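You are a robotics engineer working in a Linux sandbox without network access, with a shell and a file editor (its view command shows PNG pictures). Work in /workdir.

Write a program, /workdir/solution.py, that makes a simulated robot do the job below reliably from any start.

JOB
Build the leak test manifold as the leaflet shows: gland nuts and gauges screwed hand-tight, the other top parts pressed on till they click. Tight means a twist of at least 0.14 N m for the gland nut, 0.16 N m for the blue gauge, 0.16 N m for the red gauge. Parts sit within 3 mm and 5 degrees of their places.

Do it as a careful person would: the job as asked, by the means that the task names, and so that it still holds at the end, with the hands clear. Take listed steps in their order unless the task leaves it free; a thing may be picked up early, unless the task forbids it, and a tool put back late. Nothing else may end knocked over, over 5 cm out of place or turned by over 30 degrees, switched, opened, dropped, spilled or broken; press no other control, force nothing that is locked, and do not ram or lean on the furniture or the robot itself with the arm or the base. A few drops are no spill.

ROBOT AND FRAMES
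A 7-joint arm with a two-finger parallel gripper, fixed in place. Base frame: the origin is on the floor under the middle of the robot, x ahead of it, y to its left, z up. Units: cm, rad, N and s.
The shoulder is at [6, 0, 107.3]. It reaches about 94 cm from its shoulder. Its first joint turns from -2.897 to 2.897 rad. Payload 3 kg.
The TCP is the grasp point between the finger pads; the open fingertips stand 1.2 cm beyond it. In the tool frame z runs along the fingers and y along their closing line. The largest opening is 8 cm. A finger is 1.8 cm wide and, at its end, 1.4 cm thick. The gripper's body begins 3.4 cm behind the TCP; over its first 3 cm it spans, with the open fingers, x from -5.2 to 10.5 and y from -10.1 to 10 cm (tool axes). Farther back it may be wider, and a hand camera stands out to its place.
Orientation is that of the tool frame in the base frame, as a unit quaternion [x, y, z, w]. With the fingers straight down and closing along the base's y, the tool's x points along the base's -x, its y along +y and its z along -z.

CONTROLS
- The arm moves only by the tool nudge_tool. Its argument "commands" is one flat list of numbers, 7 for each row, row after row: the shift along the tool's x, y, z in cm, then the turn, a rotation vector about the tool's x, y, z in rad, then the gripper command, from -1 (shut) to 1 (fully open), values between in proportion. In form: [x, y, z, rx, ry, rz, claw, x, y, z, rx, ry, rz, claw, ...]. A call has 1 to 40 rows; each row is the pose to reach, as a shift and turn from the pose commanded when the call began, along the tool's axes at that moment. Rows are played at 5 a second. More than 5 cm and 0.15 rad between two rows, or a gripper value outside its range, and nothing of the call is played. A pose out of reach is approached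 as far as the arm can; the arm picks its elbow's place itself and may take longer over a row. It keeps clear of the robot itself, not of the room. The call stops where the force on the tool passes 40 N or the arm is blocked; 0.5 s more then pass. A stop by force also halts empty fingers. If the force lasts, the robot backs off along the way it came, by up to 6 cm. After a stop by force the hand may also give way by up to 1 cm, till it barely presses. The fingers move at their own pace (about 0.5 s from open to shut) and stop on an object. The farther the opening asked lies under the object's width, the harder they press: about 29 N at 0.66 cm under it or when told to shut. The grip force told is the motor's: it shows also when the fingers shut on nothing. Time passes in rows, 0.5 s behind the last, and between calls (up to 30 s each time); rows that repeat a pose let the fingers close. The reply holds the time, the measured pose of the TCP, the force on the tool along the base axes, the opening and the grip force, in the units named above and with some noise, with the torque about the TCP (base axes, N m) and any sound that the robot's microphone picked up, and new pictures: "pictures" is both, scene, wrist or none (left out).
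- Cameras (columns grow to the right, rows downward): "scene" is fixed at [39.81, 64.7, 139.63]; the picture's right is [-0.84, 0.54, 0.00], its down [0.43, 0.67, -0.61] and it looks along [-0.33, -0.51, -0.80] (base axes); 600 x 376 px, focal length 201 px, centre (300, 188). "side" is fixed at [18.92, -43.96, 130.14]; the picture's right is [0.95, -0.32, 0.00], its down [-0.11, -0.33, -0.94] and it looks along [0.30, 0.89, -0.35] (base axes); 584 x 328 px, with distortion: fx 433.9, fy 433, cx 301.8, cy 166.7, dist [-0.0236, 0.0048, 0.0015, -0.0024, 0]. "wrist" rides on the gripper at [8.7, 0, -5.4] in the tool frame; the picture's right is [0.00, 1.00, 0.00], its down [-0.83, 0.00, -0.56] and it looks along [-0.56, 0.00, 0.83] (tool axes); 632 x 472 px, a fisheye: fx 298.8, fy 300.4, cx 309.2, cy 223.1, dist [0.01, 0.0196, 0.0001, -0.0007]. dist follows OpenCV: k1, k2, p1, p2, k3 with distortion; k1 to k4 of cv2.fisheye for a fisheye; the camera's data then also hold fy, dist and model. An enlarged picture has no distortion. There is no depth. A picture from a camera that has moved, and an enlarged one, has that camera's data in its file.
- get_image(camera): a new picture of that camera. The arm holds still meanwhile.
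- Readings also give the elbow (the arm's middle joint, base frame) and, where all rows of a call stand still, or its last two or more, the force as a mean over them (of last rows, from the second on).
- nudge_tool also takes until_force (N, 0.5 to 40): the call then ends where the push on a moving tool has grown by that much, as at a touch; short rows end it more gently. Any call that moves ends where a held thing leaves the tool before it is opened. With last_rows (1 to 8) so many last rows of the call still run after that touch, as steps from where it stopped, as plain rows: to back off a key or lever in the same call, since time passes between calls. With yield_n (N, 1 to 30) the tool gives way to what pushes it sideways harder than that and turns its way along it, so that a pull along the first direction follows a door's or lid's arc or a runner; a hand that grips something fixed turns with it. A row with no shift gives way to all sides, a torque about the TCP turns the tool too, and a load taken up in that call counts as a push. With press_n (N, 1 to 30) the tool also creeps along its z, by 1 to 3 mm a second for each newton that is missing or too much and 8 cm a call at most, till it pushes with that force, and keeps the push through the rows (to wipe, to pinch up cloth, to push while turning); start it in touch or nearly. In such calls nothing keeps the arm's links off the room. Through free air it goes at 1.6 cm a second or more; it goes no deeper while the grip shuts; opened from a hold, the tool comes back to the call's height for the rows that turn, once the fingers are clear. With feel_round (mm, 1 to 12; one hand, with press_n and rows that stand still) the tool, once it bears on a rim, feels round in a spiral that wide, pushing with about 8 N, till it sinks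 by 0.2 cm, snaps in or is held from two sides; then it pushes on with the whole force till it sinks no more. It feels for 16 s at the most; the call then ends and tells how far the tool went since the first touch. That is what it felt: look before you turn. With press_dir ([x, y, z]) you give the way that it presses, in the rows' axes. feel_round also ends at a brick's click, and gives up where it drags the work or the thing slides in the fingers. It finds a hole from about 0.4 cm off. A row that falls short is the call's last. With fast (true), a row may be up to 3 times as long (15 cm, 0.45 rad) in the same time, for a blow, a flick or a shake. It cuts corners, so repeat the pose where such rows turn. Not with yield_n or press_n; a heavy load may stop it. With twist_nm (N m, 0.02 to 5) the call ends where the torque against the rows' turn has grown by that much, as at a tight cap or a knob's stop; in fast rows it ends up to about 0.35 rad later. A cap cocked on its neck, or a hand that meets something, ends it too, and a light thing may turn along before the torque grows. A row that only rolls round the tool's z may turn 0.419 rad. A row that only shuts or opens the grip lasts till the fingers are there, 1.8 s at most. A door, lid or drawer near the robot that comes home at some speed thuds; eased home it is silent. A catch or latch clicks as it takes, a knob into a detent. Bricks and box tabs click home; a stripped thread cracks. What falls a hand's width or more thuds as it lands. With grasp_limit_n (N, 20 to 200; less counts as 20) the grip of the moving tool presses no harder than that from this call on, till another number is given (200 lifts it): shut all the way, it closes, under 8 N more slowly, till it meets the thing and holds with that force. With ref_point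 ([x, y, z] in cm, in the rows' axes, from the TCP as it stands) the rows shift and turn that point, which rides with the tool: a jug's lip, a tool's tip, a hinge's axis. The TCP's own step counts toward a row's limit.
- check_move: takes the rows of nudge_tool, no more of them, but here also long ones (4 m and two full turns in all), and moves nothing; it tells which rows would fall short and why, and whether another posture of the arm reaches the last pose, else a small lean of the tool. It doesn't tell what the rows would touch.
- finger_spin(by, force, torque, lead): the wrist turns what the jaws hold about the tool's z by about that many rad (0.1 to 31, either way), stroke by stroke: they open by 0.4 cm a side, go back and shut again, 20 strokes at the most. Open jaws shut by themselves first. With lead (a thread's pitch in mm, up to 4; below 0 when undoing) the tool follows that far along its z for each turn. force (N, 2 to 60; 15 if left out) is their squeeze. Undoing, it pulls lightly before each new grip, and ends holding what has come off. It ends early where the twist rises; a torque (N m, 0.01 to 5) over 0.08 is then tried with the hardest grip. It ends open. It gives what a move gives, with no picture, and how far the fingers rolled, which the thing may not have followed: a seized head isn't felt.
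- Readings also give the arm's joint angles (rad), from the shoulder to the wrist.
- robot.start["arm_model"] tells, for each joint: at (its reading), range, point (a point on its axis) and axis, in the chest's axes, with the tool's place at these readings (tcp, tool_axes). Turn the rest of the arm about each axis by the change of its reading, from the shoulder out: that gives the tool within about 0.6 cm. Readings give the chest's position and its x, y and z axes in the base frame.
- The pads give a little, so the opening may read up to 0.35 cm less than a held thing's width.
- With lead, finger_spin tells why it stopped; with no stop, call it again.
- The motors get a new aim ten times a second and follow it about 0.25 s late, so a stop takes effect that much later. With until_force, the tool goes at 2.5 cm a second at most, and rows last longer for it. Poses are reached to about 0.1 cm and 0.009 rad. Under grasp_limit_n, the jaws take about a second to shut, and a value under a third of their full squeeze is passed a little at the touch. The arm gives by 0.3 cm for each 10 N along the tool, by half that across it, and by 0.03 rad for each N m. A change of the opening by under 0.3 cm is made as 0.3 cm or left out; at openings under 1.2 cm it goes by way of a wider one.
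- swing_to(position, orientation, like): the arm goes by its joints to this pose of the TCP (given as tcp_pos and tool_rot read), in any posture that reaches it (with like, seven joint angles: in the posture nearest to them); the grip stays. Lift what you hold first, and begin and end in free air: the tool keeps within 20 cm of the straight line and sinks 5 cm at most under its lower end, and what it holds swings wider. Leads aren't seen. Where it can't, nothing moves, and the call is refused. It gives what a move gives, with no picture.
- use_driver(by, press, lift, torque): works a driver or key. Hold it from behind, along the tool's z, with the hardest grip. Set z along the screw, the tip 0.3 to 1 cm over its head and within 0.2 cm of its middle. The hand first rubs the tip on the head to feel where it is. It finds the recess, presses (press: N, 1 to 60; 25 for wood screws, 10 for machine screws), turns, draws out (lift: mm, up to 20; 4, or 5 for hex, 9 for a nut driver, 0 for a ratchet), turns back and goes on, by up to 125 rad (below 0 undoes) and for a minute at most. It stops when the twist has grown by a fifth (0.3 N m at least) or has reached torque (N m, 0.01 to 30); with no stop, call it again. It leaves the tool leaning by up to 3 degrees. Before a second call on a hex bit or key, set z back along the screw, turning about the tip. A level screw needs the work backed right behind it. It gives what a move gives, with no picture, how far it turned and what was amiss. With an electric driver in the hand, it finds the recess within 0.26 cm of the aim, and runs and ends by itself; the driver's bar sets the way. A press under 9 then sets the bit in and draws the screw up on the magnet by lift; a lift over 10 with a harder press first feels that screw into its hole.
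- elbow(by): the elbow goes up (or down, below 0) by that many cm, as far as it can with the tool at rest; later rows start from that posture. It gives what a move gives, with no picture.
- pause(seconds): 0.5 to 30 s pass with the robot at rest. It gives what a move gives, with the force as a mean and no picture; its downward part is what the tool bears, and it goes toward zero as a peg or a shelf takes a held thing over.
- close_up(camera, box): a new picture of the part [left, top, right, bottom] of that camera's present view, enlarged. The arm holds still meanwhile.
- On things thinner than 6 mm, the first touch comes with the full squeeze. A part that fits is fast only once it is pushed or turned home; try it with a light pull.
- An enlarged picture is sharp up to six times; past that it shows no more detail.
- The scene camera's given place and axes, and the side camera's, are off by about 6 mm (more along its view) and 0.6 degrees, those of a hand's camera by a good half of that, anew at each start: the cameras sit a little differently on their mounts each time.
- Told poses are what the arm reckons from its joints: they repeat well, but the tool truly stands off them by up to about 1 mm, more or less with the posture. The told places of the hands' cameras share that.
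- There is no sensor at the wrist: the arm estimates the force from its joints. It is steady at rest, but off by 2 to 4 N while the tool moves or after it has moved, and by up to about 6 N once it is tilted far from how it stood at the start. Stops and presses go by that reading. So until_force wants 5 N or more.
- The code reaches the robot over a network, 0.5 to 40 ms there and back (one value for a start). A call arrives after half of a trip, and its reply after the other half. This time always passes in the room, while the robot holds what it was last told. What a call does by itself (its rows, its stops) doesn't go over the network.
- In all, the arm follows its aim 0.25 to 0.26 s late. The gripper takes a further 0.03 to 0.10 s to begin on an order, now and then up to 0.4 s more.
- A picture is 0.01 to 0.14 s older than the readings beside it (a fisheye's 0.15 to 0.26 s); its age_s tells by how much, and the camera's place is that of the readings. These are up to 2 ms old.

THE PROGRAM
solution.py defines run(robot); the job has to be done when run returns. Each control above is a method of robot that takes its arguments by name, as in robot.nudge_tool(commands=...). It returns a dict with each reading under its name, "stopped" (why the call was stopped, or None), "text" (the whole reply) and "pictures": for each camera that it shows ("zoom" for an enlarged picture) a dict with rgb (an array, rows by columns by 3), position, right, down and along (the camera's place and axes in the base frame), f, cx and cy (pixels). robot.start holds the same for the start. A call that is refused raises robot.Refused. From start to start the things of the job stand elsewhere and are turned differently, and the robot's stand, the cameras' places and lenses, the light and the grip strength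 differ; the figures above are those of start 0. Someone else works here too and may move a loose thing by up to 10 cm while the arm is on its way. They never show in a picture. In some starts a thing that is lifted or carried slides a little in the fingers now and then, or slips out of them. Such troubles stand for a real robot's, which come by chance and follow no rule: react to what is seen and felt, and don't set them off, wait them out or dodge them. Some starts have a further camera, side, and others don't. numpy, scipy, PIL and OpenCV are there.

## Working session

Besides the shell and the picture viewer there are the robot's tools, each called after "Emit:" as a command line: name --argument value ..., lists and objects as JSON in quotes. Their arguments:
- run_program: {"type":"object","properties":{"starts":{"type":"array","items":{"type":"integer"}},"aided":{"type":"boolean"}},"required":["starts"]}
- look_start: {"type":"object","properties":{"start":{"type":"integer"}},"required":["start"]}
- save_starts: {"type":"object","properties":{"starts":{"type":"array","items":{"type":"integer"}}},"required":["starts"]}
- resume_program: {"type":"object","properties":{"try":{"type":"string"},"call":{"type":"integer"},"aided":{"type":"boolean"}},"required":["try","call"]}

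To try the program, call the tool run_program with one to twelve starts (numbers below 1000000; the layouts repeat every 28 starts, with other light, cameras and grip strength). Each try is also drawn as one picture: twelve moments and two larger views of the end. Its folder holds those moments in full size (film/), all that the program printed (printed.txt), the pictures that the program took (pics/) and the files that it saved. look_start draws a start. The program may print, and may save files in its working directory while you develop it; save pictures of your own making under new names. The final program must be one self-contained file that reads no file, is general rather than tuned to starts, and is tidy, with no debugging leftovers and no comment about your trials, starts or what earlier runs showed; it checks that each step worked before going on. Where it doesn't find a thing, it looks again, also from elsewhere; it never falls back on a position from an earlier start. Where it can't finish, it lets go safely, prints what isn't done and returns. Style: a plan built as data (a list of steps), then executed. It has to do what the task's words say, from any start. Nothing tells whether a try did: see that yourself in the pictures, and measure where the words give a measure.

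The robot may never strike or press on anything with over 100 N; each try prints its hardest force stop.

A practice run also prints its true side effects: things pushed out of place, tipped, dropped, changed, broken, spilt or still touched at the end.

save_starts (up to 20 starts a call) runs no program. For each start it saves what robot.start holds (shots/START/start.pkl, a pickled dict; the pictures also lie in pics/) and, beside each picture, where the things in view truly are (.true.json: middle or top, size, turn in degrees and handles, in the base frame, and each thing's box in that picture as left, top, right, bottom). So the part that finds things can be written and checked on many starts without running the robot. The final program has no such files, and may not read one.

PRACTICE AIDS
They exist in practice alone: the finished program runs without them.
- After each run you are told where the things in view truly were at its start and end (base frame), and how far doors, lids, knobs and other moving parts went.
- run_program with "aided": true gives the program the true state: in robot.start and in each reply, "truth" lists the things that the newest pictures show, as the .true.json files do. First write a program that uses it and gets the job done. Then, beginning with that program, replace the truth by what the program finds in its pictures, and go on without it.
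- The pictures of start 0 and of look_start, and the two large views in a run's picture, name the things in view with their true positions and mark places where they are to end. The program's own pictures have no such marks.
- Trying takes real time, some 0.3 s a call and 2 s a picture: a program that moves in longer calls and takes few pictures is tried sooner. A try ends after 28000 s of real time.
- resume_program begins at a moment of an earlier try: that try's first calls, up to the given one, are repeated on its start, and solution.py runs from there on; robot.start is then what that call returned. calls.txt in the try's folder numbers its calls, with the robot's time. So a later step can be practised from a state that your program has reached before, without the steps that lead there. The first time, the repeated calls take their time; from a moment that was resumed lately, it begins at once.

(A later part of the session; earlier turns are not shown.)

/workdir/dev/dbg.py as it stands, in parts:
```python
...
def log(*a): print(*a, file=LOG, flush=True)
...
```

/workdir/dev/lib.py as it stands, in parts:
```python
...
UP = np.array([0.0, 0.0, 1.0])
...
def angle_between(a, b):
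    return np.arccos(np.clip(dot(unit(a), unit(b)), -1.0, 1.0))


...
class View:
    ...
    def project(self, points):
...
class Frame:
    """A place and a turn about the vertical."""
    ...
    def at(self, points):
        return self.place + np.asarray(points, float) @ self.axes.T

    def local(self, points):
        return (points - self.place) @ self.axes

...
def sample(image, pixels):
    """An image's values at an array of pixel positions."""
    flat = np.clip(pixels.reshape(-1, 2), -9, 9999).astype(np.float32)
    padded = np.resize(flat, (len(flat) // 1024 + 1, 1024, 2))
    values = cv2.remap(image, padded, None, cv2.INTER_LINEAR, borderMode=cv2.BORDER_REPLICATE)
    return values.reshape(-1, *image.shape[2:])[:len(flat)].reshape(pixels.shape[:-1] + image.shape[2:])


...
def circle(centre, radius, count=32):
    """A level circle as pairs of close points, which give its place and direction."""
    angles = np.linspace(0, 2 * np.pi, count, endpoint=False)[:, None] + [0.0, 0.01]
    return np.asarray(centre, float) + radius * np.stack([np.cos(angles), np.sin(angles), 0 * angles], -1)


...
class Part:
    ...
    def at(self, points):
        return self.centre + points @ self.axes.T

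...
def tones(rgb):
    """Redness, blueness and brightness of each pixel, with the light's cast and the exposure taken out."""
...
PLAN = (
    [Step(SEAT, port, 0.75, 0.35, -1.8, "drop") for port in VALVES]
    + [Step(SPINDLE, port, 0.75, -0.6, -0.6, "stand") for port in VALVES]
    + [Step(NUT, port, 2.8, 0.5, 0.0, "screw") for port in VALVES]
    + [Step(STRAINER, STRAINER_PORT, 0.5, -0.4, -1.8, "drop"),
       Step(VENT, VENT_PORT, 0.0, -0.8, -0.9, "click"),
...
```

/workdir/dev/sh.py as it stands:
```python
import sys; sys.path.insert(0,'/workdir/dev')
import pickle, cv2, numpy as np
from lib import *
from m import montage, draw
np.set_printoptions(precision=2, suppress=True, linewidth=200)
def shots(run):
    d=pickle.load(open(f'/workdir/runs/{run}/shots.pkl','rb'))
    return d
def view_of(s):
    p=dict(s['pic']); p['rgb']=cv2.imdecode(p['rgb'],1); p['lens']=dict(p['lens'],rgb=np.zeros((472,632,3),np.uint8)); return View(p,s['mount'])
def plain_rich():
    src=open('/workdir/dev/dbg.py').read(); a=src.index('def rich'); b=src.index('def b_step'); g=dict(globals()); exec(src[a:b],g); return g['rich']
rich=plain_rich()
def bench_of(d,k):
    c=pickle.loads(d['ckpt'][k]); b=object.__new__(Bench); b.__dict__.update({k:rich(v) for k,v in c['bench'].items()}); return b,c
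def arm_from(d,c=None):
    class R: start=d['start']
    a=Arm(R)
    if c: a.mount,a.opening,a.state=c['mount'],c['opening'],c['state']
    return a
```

View /workdir/pics/m.png

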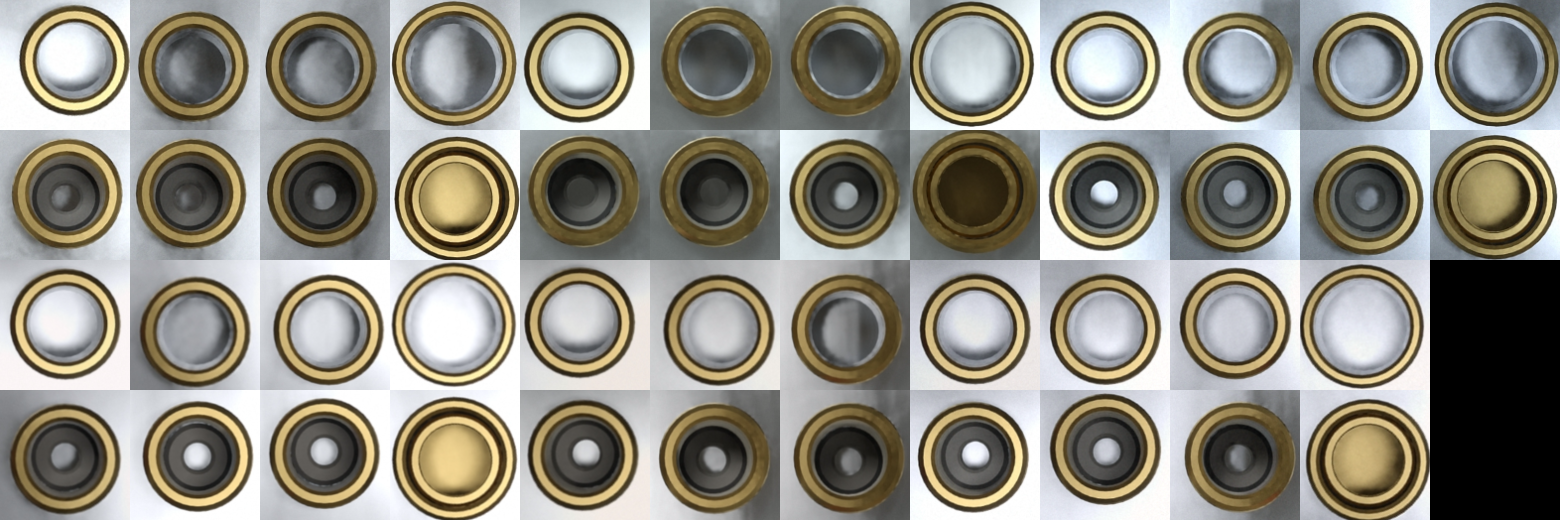

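```bash
cd /workdir/dev && cat > t38.py <<'E'
from sh import *
def stat(v,F,st):
    t=np.log(v.shade); ring=lambda rs,h:np.median(sample(t,v.project(F.at(np.vstack([circle([*st.port[:2],h],r)[:,0] for r in rs])))),0)
    a,b,c=ring((.42,.47,.52),-.6),ring((1.6,1.9,2.2),0),ring((st.kind.radius+.19,),st.mouth)
    f=lambda x:np.array([x[2]-x[0],x.mean()]); return np.r_[f(a)-f(b),(a-c).mean()]
R={}
for s in (1,2,3,4,5,6):
    d=shots(f'024_start{s}'); F=Frame(*d['manifold'])
    for x in d['shots']:
        if x.get('tag') and x['step'] in (0,1,2,9): R.setdefault((x['tag'],x['step']==9),[]).append(stat(view_of(x),F,PLAN[x['step']]))
for s in (5,7,8,10,11,18):
    d=shots(f'025_start{s}'); F=Frame(*d['manifold'])
    for x in d['shots']:
        if x.get('tag')=='close' and x['step'] in (0,1,2,9) and x['mode']=='port':
            v=view_of(x); st=PLAN[x['step']]; c=F.at(st.port); t=min((t for t in x['truth'] if t['name']==st.kind.name),key=lambda t:np.linalg.norm(t['centre']-c))
            if angle_between(v.origin-c,UP)<.15: print(s,st.kind.name,F.local(np.array(t['centre']))-[*st.port[:2],0],t['tilt'],stat(v,F,st))
for k,v in R.items(): print(k); print(np.sort(np.array(v),0).T)
E
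python t38.py
```

```text
5 valve seat [-0.08 -0.06  1.  ] 36 [-0.09  0.14  0.67]
8 gauze strainer [ 0.2  -0.26  1.3 ] 66 [-0.14 -0.94  0.17]
10 valve seat [0.58 0.32 1.4 ] 0 [ 0.   -0.23  0.16]
11 valve seat [-0.09  0.02  1.  ] 41 [-0.11 -0.29 -0.06]
11 valve seat [-0.13  0.1   1.  ] 32 [-0.11 -0.46 -0.11]
('before', False)
[[ 0.    0.    0.    0.01  0.01  0.01  0.01  0.01  0.01  0.01  0.01  0.02  0.02  0.02  0.03  0.04  0.06  0.07]
 [-0.82 -0.57 -0.52 -0.46 -0.37 -0.2  -0.17 -0.12 -0.11 -0.11 -0.09 -0.09 -0.08 -0.06 -0.06 -0.05 -0.04 -0.02]
 [-0.43 -0.17 -0.03  0.06  0.11  0.12  0.16  0.17  0.17  0.21  0.36  0.37  0.43  0.62  0.64  0.72  0.83  1.01]]
('after', False)
[[-0.12 -0.12 -0.12 -0.11 -0.11 -0.11 -0.1  -0.1  -0.09 -0.09 -0.09 -0.08 -0.08 -0.08 -0.07 -0.07 -0.07 -0.06]
 [-1.29 -1.25 -1.24 -1.21 -1.1  -1.05 -1.02 -1.   -0.99 -0.97 -0.96 -0.95 -0.9  -0.85 -0.81 -0.78 -0.72 -0.65]
 [-0.86 -0.78 -0.77 -0.76 -0.74 -0.71 -0.7  -0.64 -0.57 -0.56 -0.54 -0.48 -0.46 -0.43 -0.42 -0.4  -0.37  0.04]]
('before', True)
[[ 0.    0.    0.01  0.01  0.02]
 [-0.25 -0.24 -0.12 -0.04 -0.  ]
 [ 0.1   0.32  0.33  0.41  0.46]]
('after', True)
[[-0.78 -0.59 -0.54 -0.53 -0.53]
 [-1.17 -0.41 -0.4  -0.38 -0.36]
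 [-0.7   0.02  0.12  0.31  0.33]]
```

```bash
cd /workdir/dev && python - <<'E'
s=open('t38.py').read()
s=s.replace("t=np.log(v.shade);","t=tones(v.shade-12);").replace("f=lambda x:np.array([x[2]-x[0],x.mean()]); return np.r_[f(a)-f(b),(a-c).mean()]","return np.r_[a[1]-a[0]-b[1]+b[0],a[2],a[1]-a[0]]")
open('t38.py','w').write(s)
E
python t38.py
```

```text
5 valve seat [-0.08 -0.06  1.  ] 36 [-0.09  5.3  -0.05]
8 gauze strainer [ 0.2  -0.26  1.3 ] 66 [-0.12  4.71 -0.15]
10 valve seat [0.58 0.32 1.4 ] 0 [0.03 5.41 0.04]
11 valve seat [-0.09  0.02  1.  ] 41 [-0.1   5.3  -0.05]
11 valve seat [-0.13  0.1   1.  ] 32 [-0.1   5.19 -0.06]
('before', False)
[[ 0.    0.    0.    0.01  0.01  0.01  0.01  0.01  0.01  0.01  0.01  0.01  0.02  0.03  0.04  0.04  0.05  0.06]
 [ 4.4   4.43  4.85  4.86  5.21  5.24  5.31  5.37  5.62  5.63  5.67  5.7   5.72  5.72  5.74  5.76  5.77  5.82]
 [-0.01  0.01  0.02  0.02  0.03  0.03  0.04  0.04  0.04  0.04  0.05  0.05  0.05  0.05  0.06  0.06  0.07  0.07]]
('after', False)
[[-0.11 -0.11 -0.11 -0.1  -0.1  -0.1  -0.1  -0.1  -0.1  -0.1  -0.09 -0.09 -0.09 -0.08 -0.07 -0.07 -0.07 -0.06]
 [ 3.9   4.    4.01  4.02  4.09  4.35  4.37  4.48  4.61  4.62  4.62  4.68  4.7   4.74  4.74  4.79  4.83  4.85]
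 [-0.11 -0.1  -0.09 -0.09 -0.08 -0.08 -0.07 -0.06 -0.06 -0.06 -0.05 -0.05 -0.04 -0.03 -0.03 -0.03 -0.02 -0.02]]
('before', True)
[[ 0.    0.01  0.01  0.01  0.02]
 [ 5.38  5.51  5.7   5.72  5.81]
 [-0.01  0.    0.01  0.02  0.05]]
('after', True)
[[-0.86 -0.61 -0.56 -0.54 -0.54]
 [ 4.02  5.26  5.27  5.42  5.45]
 [-0.84 -0.6  -0.55 -0.53 -0.52]]
```

```bash
cd /workdir && wc -l dev/p[0-9]*.py && cat dev/build.sh
```

```text
  149 dev/p0_geometry.py
  147 dev/p1_arm.py
   56 dev/p2_find.py
   73 dev/p3_room.py
  158 dev/p4_fit.py
  163 dev/p5_parts.py
  174 dev/p6_see.py
  122 dev/p7_bench.py
  277 dev/p8_plan.py
  309 dev/p9_job.py
 1628 total
#!/bin/bash
cd /workdir; cat dev/p[0-9]*.py > dev/lib.py; cat dev/lib.py "$@" > solution.py; python3 -m py_compile solution.py
```

```bash
cd /workdir && cat dev/p9_job.py
```

```text
# Heights are those of the part's foot over the plate: where it meets the port's mouth, where the fingers
# let it go, and where it ends.
Step = namedtuple("Step", "kind port mouth entry home fixing")
PLAN = (
    [Step(SEAT, port, 0.75, 0.35, -1.8, "drop") for port in VALVES]
    + [Step(SPINDLE, port, 0.75, -0.6, -0.6, "stand") for port in VALVES]
    + [Step(NUT, port, 2.8, 0.5, 0.0, "screw") for port in VALVES]
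    + [Step(STRAINER, STRAINER_PORT, 0.5, -0.4, -1.8, "drop"),
       Step(VENT, VENT_PORT, 0.0, -0.8, -0.9, "click"),
       Step(RING, STRAINER_PORT, 0.5, 0.1, 0.0, "click")]
    + [Step(kind, port, 0.0, -0.5, -0.9, "screw") for kind, port in zip(GAUGES, GAUGE_PORTS)]
    + [Step(kind, port, 1.5, 0.1, 0.0, "click") for kind, port in zip(COUPLERS, NIPPLES)]
    + [Step(kind, port, 2.8, 1.5, 1.4, "click") for kind, port in zip(HANDWHEELS, VALVES)])
STATIONS = (0.0, 22.0, -22.0)
TOUCH = 7.0
PITCH, TWIST = 1.5, 0.25


class Setback(Exception):
    """Something went another way than planned."""


class Job:
    """Carries out the plan."""

    def __init__(self, robot):
        self.robot, self.arm = robot, Arm(robot)
        self.bench = self.planner = self.held = None
        self.width = 0.0

    # Moving

    def holding(self):
        return self.held is not None and self.arm.state["width"] > 0.3

    def check(self, stopped):
        if self.held is not None and not self.holding():
            raise Setback(f"the {self.held.kind.name} slipped out")
        if stopped:
            raise Setback(stopped)

    def travel(self, position, axes):
        """Goes up, across and down to a pose, if need be by way of a place over the mat."""
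        arm, planner = self.arm, self.planner
        load = fingers(arm.opening if self.held is None else self.width)
        if self.held is not None:
            load = np.vstack([load] + [solid.skin() for solid in self.held.solids])
        here, goal = (arm.position, arm.axes), (position, axes)
        legs = planner.route(here, goal, load)
        for hub in [] if legs else planner.hubs():
            first, second = planner.route(here, hub, load), planner.route(hub, goal, load)
            if first and second:
                legs = first + second
                break
        if not legs:
            raise Setback("no free way for the arm")
        for p, r in legs:
            if np.linalg.norm(p - arm.position) > 0.3 or turn_size(r, arm.axes) > 0.02:
                self.check(arm.move(p, r))
        if arm.state["elbow"][2] < arm.posture(position, axes)["elbow"][2] - 4.0:
            self.check(arm.note(self.robot.elbow(by=10)))

    def come_over(self, position, axes, height, gap):
        """Travels to this height over a pose and comes down to a gap over it, or to a touch just short of that."""
        arm = self.arm
        self.travel(position + height * UP, axes)
        if arm.move(position + gap * UP, axes, 0.5, until_force=TOUCH + 3):
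            gap, wanted = arm.position[2] + 0.05 - position[2], gap
            self.check(gap > wanted + 0.3 and "something is in the way")
        arm.settle(position + gap * UP, axes)

    def lower(self, position, axes):
        """Comes down gently to a pose; tells whether it touched something first."""
        touched = self.arm.move(position, axes, 0.15, until_force=TOUCH)
        self.check(None)
        return bool(touched)

    def let_go(self):
        self.held = None
        self.arm.set_jaws(min(self.arm.state["width"] + PLAY, 8.0))

    def rise(self, height):
        self.check(self.arm.move(self.arm.position + height * UP, step=2.0))

    # Seeing

    def face(self, points, distances, slant, **options):
        pose = self.planner.vantage(points, distances, slant, **options)
        if pose is None:
            raise Setback("no place to look from")
        self.travel(*pose)

    def get_bearings(self):
        """Finds the manifold and the fixed things, calibrates the hand's camera and looks over the parts."""
        arm = self.arm
        _, place, yaw = spot_manifold([View(picture) for picture in self.robot.start["pictures"].values()],
                                      arm.shoulder, 95, 1.0)
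        yaw += np.pi * (heading(yaw + np.pi / 2) @ (arm.shoulder - place) > 0)
        self.bench = Bench(Frame([*place[:2], PLATE], yaw))
        self.planner = Planner(arm, self.bench)
        overviews, tiles, details = [], [], []
        for u in STATIONS:
            self.face(self.bench.area(u, -5, 14, 20), (40, 37, 44), 0.0)
            overviews.append(arm.look())
            tiles += [arm.zoom(self.bench.area(u, v, 14, 12)) for v in (-13, 5)]
        frame = max((match_manifold(overviews[0], Frame(self.bench.manifold.place, yaw + flip), 4.0)
                     for flip in (0.0, np.pi)), key=lambda match: match[0])[1]
        self.bench.manifold = frame = Frame([*frame.place[:2], PLATE], frame.yaw)
        plate = frame.at(rectangle(14, 6))
        for k in range(4):
            self.face(plate, (24, 28), 0.2, yaws=frame.yaw + k * np.pi / 2 + np.linspace(-0.5, 0.5, 5))
            details.append(arm.zoom(plate, 10))
        arm.mount, frame = calibrate(details + overviews[:1], frame)
        for view in overviews + tiles:
            view.set_mount(arm.mount)
        self.bench.furnish(frame, overviews)
        for view in tiles:
            self.bench.update(view, self.wanted())

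    def wanted(self):
        """The kinds of part that are still loose."""
        return [kind for kind in KINDS
                if sum(step.kind is kind for step in PLAN) > sum(part.kind is kind for part in self.bench.fitted)]

    def scan(self, centre, half=13.0, slant=0.0):
        area = [*centre[:2], MAT] + rectangle(half, half) @ self.bench.manifold.axes.T
        self.face(area, (36, 32, 42), slant)
        self.bench.update(self.arm.zoom(area), self.wanted())

    def inspect(self, guess, shun=()):
        """A close look round a part; gives the part of its kind that is found there."""
        area = guess.centre + rectangle(4.5, 4.5)
        self.face(area, (17, 21, 26, 33, 41), 0.4, but=guess, shun=shun)
        found = [part for part in self.bench.update(self.arm.zoom(area), self.wanted())
                 if part.kind is guess.kind and part.quality > 0.2]
        return min(found, key=lambda part: np.linalg.norm(part.centre - guess.centre), default=None)

    def find(self, kind):
        """A loose part of this kind, as a close look has just shown it."""
        bench = self.bench
        searches = [(bench.at(u, v), slant) for slant in (0.0, 0.35) for u in STATIONS for v in (-13, 5)]
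        for _ in range(len(searches) + 6):
            guesses = [part for part in bench.loose if part.kind is kind]
            if guesses:
                guess = max(guesses, key=lambda part: min(part.quality, 0.35) - 0.02 * part.tilt)
                part = self.inspect(guess)
                if part:
                    return part
                bench.loose = [other for other in bench.loose if other is not guess]
                self.scan(guess.centre)
            elif searches:
                centre, slant = searches.pop(0)
                self.scan(centre, slant=slant)
        raise Failure(f"no {kind.name} to be seen")

    # Handling

    def goal(self, step, height):
        return Part(step.kind, self.bench.at(*step.port[:2], PLATE + height + step.kind.height / 2), np.eye(3))

    def pick(self, part, move):
        arm, grip = self.arm, move.grip
        arm.opening = grip.opening
        self.come_over(move.position, move.axes, part.kind.size + 2.0, 0.0)
        arm.opening = 0.0
        arm.stay(3, grasp_limit_n=40)
        self.width = arm.state["width"]
        if abs(self.width - grip.width + 0.15) > 0.4:
            self.let_go()
            raise Setback(f"the fingers missed the {part.kind.name}")
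        self.bench.loose.remove(part)
        self.held = grip.held.moved((move.position - arm.position) @ arm.axes * [1, 0, 1])
        self.rise(2.0)

    def pose_for(self, goals):
        pose = self.planner.placing(self.held, goals, self.width + PLAY, self.bench.things(), self.arm.axes, 0.3)
        if pose is None:
            raise Setback(f"no way to put the {self.held.kind.name} down")
        return pose[1:]

    def set_down(self, goals):
        position, axes = self.pose_for(goals)
        self.come_over(position, axes, 2.0, 0.6)
        self.lower(position - 0.35 * UP, axes)
        part = self.held.carried(self.arm.position, self.arm.axes)
        part.quality = 0.5
        self.let_go()
        self.bench.loose.append(part)
        self.rise(part.kind.size + 2.0)

    def insert(self, step):
        arm, goal, above = self.arm, self.goal(step, step.entry), step.mouth - step.entry
        position, axes = self.pose_for([goal])
        self.come_over(position, axes, above + 1.5, above + 0.4)
        beyond, slack = (0.0, 0.14) if step.fixing == "drop" else (0.4, 0.22)
        for push in (8, 8, 12, 16):
            self.lower(np.r_[arm.position[:2], position[2] - beyond], axes)
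            if arm.position[2] < position[2] + slack:
                break
            arm.stay(3, press_n=push, feel_round=3.5)
            self.check(None)
        else:
            raise Setback(f"the {step.kind.name} doesn't go in")
        self.let_go()
        self.bench.fitted.append(self.goal(step, step.home))

    def over_top(self, step, height):
        """The hand's pose, straight down and turned as it is, with the fingertips this far over a part's top."""
        position = self.goal(step, step.entry).centre + UP * (step.kind.height / 2 + TIP + height)
        return position, hand_down(np.arctan2(*-self.arm.axes[1::-1, 0]))

    def screw(self, step):
        arm, turned = self.arm, 0.0
        arm.settle(*self.over_top(step, -0.8))
        for _ in range(6):
            stopped = arm.note(self.robot.finger_spin(by=25, lead=PITCH, torque=TWIST))
            arm.opening, turned = arm.state["width"], turned + arm.state["fingers rolled"]
            if stopped:
                break
        if not stopped or turned < 12:
            raise Failure(f"the {step.kind.name} turned {turned:.0f} rad: {stopped}")

    def press(self, step):
        arm = self.arm
        position, axes = self.over_top(step, 0.6)
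        self.rise(position[2] - arm.position[2])
        arm.set_jaws(0.0)
        arm.settle(position, axes)
        self.lower(position - 1.2 * UP, axes)
        for push in (18, 26, 30, 30):
            if not arm.clicks:
                arm.stay(8, press_n=push)
        if not arm.clicks:
            raise Setback(f"the {step.kind.name} hasn't clicked")

    def make_room(self, step):
        """Moves parts away from the manifold that would be hard to get at when their turn has come."""
        bench, first = self.bench, PLAN.index(step)
        for last, later in enumerate(PLAN):
            if last > first and all(other.kind is not later.kind for other in PLAN[last + 1:]):
                fitted = [self.goal(other, other.home) for other in PLAN[first:last]]
                for part in [part for part in bench.loose if part.kind is later.kind and part.quality > 0.3]:
                    if bench.block.gap(part.centre) < 9.0 and self.planner.hemmed_in(part, self.goal(later, later.entry), fitted):
                        part = self.inspect(part)
                        move = part and self.planner.regrasping(part)
                        if move:
                            self.pick(part, move)
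                            self.set_down(move.goals)

    def bring(self, step):
        """Puts a part into its port; one that can't go there as it lies is first stood up at a free spot."""
        for _ in range(5):
            part = self.find(step.kind)
            direct = self.planner.fitting(part, self.goal(step, step.entry))
            move = direct or self.planner.regrasping(part)
            if move is None:
                break
            self.pick(part, move)
            if direct:
                return self.insert(step)
            self.set_down(move.goals)
        raise Setback(f"no way to take the {step.kind.name}")

    def carry_out(self, step):
        self.arm.clicks, before = 0, len(self.bench.fitted)
        for _ in range(6):
            try:
                if len(self.bench.fitted) == before:
                    if step.kind in (SPINDLE, VENT) and step.port in (VALVES[0], VENT_PORT):
                        self.make_room(step)
                    self.bring(step)
                if step.fixing == "screw":
                    self.screw(step)
                if step.fixing == "click":
                    self.press(step)
                self.rise(max(self.over_top(step, 2.0)[0][2] - self.arm.position[2], 2.0) + step.kind.size)
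                return
            except Setback as setback:
                print(f"{step.kind.name}: {setback}")
                self.recover()
        raise Failure("too many setbacks")

    def recover(self):
        arm = self.arm
        if self.held is not None and not self.holding():
            self.bench.loose.append(Part(self.held.kind, np.r_[arm.position[:2], MAT + 1.0], np.eye(3), 0.5))
            self.held = None
        arm.move(arm.position + 4 * UP)
        if self.held is not None:
            spots = self.planner.free_spots(self.held.carried(arm.position, arm.axes))
            self.set_down(self.planner.standing(self.held.kind, spots))


class Failure(Exception):
    """The job can't be finished."""


def run(robot):
    job = Job(robot)
    job.get_bearings()
    for step in PLAN:
        try:
            job.carry_out(step)
        except Failure as failure:
            print("not done:", step.kind.name, failure)
            break
    job.rise(10.0)
```

```bash
cd /workdir && cat dev/p0_geometry.py dev/p1_arm.py
```

```text
from collections import namedtuple
from copy import copy
from functools import cached_property, lru_cache
from itertools import product

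import cv2
import numpy as np
from scipy import ndimage
from scipy.optimize import least_squares
from scipy.spatial import ConvexHull
from scipy.spatial.transform import Rotation

UP = np.array([0.0, 0.0, 1.0])
LEVEL = np.eye(3)[:2]
BENCH = 84.0
MAT = BENCH + 0.2
PLATE = MAT + 4.4
TIP = 1.2


def unit(v):
    v = np.asarray(v, float)
    return v / np.maximum(np.linalg.norm(v, axis=-1, keepdims=True), 1e-9)


def dot(a, b):
    return np.sum(a * b, axis=-1)


def turn(vector):
    """Rotation matrix of a rotation vector."""
    return Rotation.from_rotvec(vector).as_matrix()


def heading(angle):
    return np.array([np.cos(angle), np.sin(angle), 0.0])


def wrap(angle, period=2 * np.pi):
    return (angle + period / 2) % period - period / 2


def angle_between(a, b):
    return np.arccos(np.clip(dot(unit(a), unit(b)), -1.0, 1.0))


def swing(a, b):
    """The shortest rotation vector that takes direction a to direction b."""
    return unit(np.cross(a, b)) * angle_between(a, b)


def axes_along(axis):
    """Axes of which the third is this one and the second is level."""
    side = unit(np.cross(UP, axis) + [0.0, 1e-6, 0.0])
    return np.stack([np.cross(side, axis), side, axis], -1)


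def turn_size(a, b):
    """The angle between two orientations."""
    return np.arccos(np.clip((np.sum(a * b, axis=(-1, -2)) - 1) / 2, -1.0, 1.0))


def hand_down(yaw, lean=0.0):
    """Tool axes with the camera looking toward yaw; lean > 0 lifts the camera's side."""
    c, s = np.cos(yaw), np.sin(yaw)
    return np.array([[-c, -s, 0.0], [-s, c, 0.0], [0.0, 0.0, -1.0]]) @ turn([0.0, lean, 0.0])


class View:
    """A picture with its camera; mount corrects the told place of the hand's camera."""

    def __init__(self, picture, mount=None):
        self.picture = picture
        self.rgb = picture["rgb"]
        self.set_mount(np.zeros(6) if mount is None else mount)

    def set_mount(self, mount):
        told = np.array([self.picture[k] for k in ("right", "down", "along")], float).T
        self.mount = mount
        self.origin = np.asarray(self.picture["position"], float) + told @ mount[:3]
        self.axes = told @ turn(mount[3:])

    @cached_property
    def shade(self):
        return cv2.GaussianBlur(self.rgb.astype(np.float32) + 12, (0, 0), 0.8)

    def pixel(self, point):
        """The size of a pixel at this point."""
        return max((point - self.origin) @ self.axes[:, 2], 1.0) / self.picture["f"]

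    def shrunk(self, factor):
        size = np.maximum(np.round(np.array(self.rgb.shape[1::-1]) * min(factor, 1.0)), 2).astype(int)
        kx, ky = size / self.rgb.shape[1::-1]
        pic = self.picture
        return View(dict(pic, rgb=cv2.resize(self.rgb, tuple(size), interpolation=cv2.INTER_AREA),
                         f=pic["f"] * kx, fy=pic.get("fy", pic["f"]) * ky,
                         cx=(pic["cx"] + 0.5) * kx - 0.5, cy=(pic["cy"] + 0.5) * ky - 0.5), self.mount)

    def in_tool(self, position, axes):
        """The same view in the frame of a tool at this pose."""
        turned = {name: np.asarray(self.picture[name]) @ axes for name in ("right", "down", "along")}
        return View(dict(self.picture, position=(self.picture["position"] - position) @ axes, **turned), self.mount)

    def slide(self, point, pixel, ways):
        """The point moved along two ways till it is seen at this pixel."""
        for _ in range(4):
            seen = self.project(point + np.vstack([np.zeros(3), 0.01 * ways]))
            point = point + np.linalg.lstsq((seen[1:] - seen[0]).T / 0.01, pixel - seen[0], rcond=None)[0] @ ways
        return point

    def project(self, points):
        pic = self.picture
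        q = (np.asarray(points, float) - self.origin) @ self.axes
        depth = np.maximum(q[..., 2], 1e-3)
        x, y = q[..., 0] / depth, q[..., 1] / depth
        r2 = x * x + y * y
        if pic.get("model") == "fisheye":
            r = np.sqrt(r2) + 1e-9
            t = np.arctan(r)
            scale = t * np.polyval([*pic["dist"][::-1], 1.0], t * t) / r
            x, y = x * scale, y * scale
        elif "dist" in pic:
            k1, k2, p1, p2, k3 = pic["dist"]
            scale = np.polyval([k3, k2, k1, 1.0], np.minimum(r2, 2.0))
            x, y = (x * scale + 2 * p1 * x * y + p2 * (r2 + 2 * x * x),
                    y * scale + p1 * (r2 + 2 * y * y) + 2 * p2 * x * y)
        return np.stack([x * pic["f"] + pic["cx"], y * pic.get("fy", pic["f"]) + pic["cy"]], -1)

    def sees(self, points, margin=1.0):
        pixels = self.project(points)
        size = np.array(self.rgb.shape[1::-1])
        ahead = unit(points - self.origin) @ self.axes[:, 2] > 0.35
        return ahead & np.all((pixels > margin) & (pixels < size - 1 - margin), axis=-1)


class Frame:
    """A place and a turn about the vertical."""

    def __init__(self, place, yaw):
        self.place, self.yaw, self.axes = np.array(place, float), yaw, turn(yaw * UP)

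    def at(self, points):
        return self.place + np.asarray(points, float) @ self.axes.T

    def local(self, points):
        return (points - self.place) @ self.axes

    def moved(self, change):
        return Frame(self.place + [change[0], change[1], 0.0], self.yaw + change[2])


class Arm:
    """The robot's moves, given as poses of the TCP in the base frame."""

    def __init__(self, robot):
        self.robot = robot
        self.state = robot.start
        self.opening, self.clicks = 8.0, 0
        self.mount = np.zeros(6)
        model = robot.start["arm_model"]
        points, axes = np.array(model["point"]), np.array(model["axis"])
        tool = np.array(model["tool_axes"]).T
        self.shoulder = points[0] + robot.start["chest position"]
        self.upper = np.linalg.norm(points[3] - points[1])
        self.fore = np.linalg.norm(points[4] - points[3])
        self.fore_skew = angle_between(points[4] - points[3], axes[4])
        wrist = (points[5] - model["tcp"]) @ tool
        self.hand_length, self.wrist_offset = -wrist[2], np.hypot(wrist[0], wrist[1])
        self.roll_zero = wrap(model["at"][6] - np.arctan2(-wrist[1], wrist[0]))
        self.ranges = np.array(model["range"])
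        self.lens = robot.start["pictures"]["wrist"]
        camera = View(self.lens)
        self.camera_at = (camera.origin - self.position) @ tool
        self.camera_axes = tool.T @ camera.axes

    @property
    def position(self):
        return np.array(self.state["tcp_pos"], float)

    @property
    def axes(self):
        return Rotation.from_quat(self.state["tool_rot"]).as_matrix()

    def posture(self, position, axes):
        """Elbow-up posture for poses: elbow, wrist, stretch left, the wrist's bend, its forward part and its roll."""
        z = axes[..., 2]
        toward = unit((position - self.shoulder) * [1, 1, 0])
        fore_axis = unit(toward - UP)
        for _ in range(5):
            # A wrist that is nearly straight stays untwisted, as the elbow takes over the sideways lean.
            straight = 1.2 * np.clip(1 - angle_between(fore_axis, z) / 0.9, 0, 1)[..., None]
            lead = fore_axis + straight * np.cross(z, np.cross(UP, toward))
            back = -unit(lead - dot(lead, z)[..., None] * z)
            wrist = position - self.hand_length * z + self.wrist_offset * back
            span = np.linalg.norm(wrist - self.shoulder, axis=-1)
            out = unit(wrist - self.shoulder)
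            over = unit(UP - out[..., 2:] * out)
            cosine = (span ** 2 + self.fore ** 2 - self.upper ** 2) / (2 * span * self.fore)
            dip = np.arccos(np.clip(cosine, -1.0, 1.0))[..., None]
            elbow = wrist - self.fore * (np.cos(dip) * out - np.sin(dip) * over)
            fore_axis = np.cos(dip + self.fore_skew) * out - np.sin(dip + self.fore_skew) * over
        roll = self.roll_zero + np.arctan2(-dot(back, axes[..., 1]), dot(back, axes[..., 0]))
        middle, side = self.ranges[6].mean(), np.cross(out, over)
        forward, sideways = dot(z, np.cross(fore_axis, side)), dot(z, side)
        return dict(elbow=elbow, wrist=wrist, stretch=self.upper + self.fore - span, span=span,
                    bend=angle_between(fore_axis, z), forward=forward + 0.3 * np.abs(sideways),
                    roll=middle + wrap(roll - middle))

    def strain(self, positions, axes):
        """How near poses are to the arm's limits: 0 at ease, infinite beyond them."""
        pose, (low, high) = self.posture(positions, axes), self.ranges[6]
        room = np.stack([(pose["stretch"] - 1.0) / 4, (pose["span"] - 21) / 8, (pose["forward"] + 0.2) / 0.6,
                         (2.25 - pose["bend"]) / 0.3, (pose["roll"] - low + 0.3) / 0.8,
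                         (high + 0.3 - pose["roll"]) / 0.8], -1)
        return np.where(room.min(-1) < 0, np.inf, (np.clip(1 - room, 0, 1) ** 2).sum(-1))

    def path(self, start, goal, step):
        """Poses from start to goal; far goals are reached round the shoulder, with the wrist's roll in its range."""
        (p0, r0), (p1, r1) = start, goal
        lean = swing(r0[:, 2], r1[:, 2])
        rest = (turn(lean) @ r0).T @ r1
        spin = np.arctan2(rest[1, 0], rest[0, 0])
        a, b = p0 - self.shoulder, p1 - self.shoulder
        sweep = wrap(np.arctan2(b[1], b[0]) - np.arctan2(a[1], a[0]))
        roll, reading = self.posture(p0, r0)["roll"], self.state["joint angles"][6]
        if abs(wrap(roll - reading)) < 0.8:
            roll = reading + wrap(roll - reading)
        if turn_size(r0, r1) > 0.3 or abs(sweep) > 0.3:
            spin += 2 * np.pi * np.round((self.posture(p1, r1)["roll"] - roll - sweep - spin) / (2 * np.pi))
        length = max(np.linalg.norm(b - a), abs(sweep) * max(np.hypot(*a[:2]), np.hypot(*b[:2])))
        count = int(np.ceil(max(length / step, np.hypot(np.linalg.norm(lean), spin) / 0.105, 1)))
        poses = []
        for t in np.arange(1, count + 1) / count:
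            p = p0 + t * (p1 - p0)
            if abs(sweep) > 0.3:
                radius = (1 - t) * np.hypot(*a[:2]) + t * np.hypot(*b[:2])
                p[:2] = (self.shoulder + radius * heading(np.arctan2(a[1], a[0]) + t * sweep))[:2]
            poses.append((p, turn(t * lean) @ r0 @ turn([0.0, 0.0, t * spin])))
        return poses

    def note(self, reply):
        self.state = reply
        self.clicks += "snap" in str(reply.get("heard"))
        return reply["stopped"]

    def play(self, poses, **options):
        """Goes through these poses; tells why it stopped, if it did."""
        p0, r0 = self.position, self.axes
        rows = [[*((p - p0) @ r0), *Rotation.from_matrix(r0.T @ r).as_rotvec(), self.opening / 4 - 1] for p, r in poses]
        return self.note(self.robot.nudge_tool(commands=np.ravel(rows).tolist(), **options))

    def stay(self, rows, **options):
        return self.play([(self.position, self.axes)] * rows, **options)

    def move(self, position, axes=None, step=3.5, **options):
        """Goes to a pose; tells why it didn't get there, if so."""
        goal, misses = (position, self.axes if axes is None else axes), 0
        while misses < 3:
            poses = self.path((self.position, self.axes), goal, step)
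            rows = (poses + poses[-1:])[:28]
            if self.play(rows, **options):
                return self.state["stopped"]
            if np.linalg.norm(self.position - rows[-1][0]) > 0.6 or turn_size(self.axes, rows[-1][1]) > 0.04:
                misses += 1
            elif len(poses) < 28:
                return None
        return "the arm fell short"

    def settle(self, position, axes):
        """Takes out what is left of the way to a pose."""
        for _ in range(3):
            if np.linalg.norm(self.position - position) > 0.04 or turn_size(self.axes, axes) > 0.01:
                self.move(position, axes, 1.0)

    def set_jaws(self, opening):
        self.opening = opening
        self.stay(3)

    def camera(self):
        """The hand's camera where it is told to be now, without a picture."""
        axes = self.axes @ self.camera_axes
        return View(dict(self.lens, position=self.position + self.axes @ self.camera_at,
                         right=axes[:, 0], down=axes[:, 1], along=axes[:, 2]), self.mount)

    def look(self):
        return View(self.robot.get_image(camera="wrist")["pictures"]["wrist"], self.mount)

    def zoom(self, points, margin=6.0):
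        """An enlarged picture that holds these points."""
        lens = self.camera()
        pixels = lens.project(points).reshape(-1, 2)
        size = np.array(self.lens["rgb"].shape[1::-1])
        half = np.clip(np.ptp(pixels, axis=0).max() / 2 + margin, size[0] / 12, size[1] / 2 - 1)
        middle = np.clip((pixels.min(0) + pixels.max(0)) / 2, half, size - half)
        box = [int(round(v)) for v in (*(middle - half), *(middle + half))]
        return View(dict(self.robot.close_up(camera="wrist", box=box)["pictures"]["zoom"], lens=lens.picture), self.mount)
```

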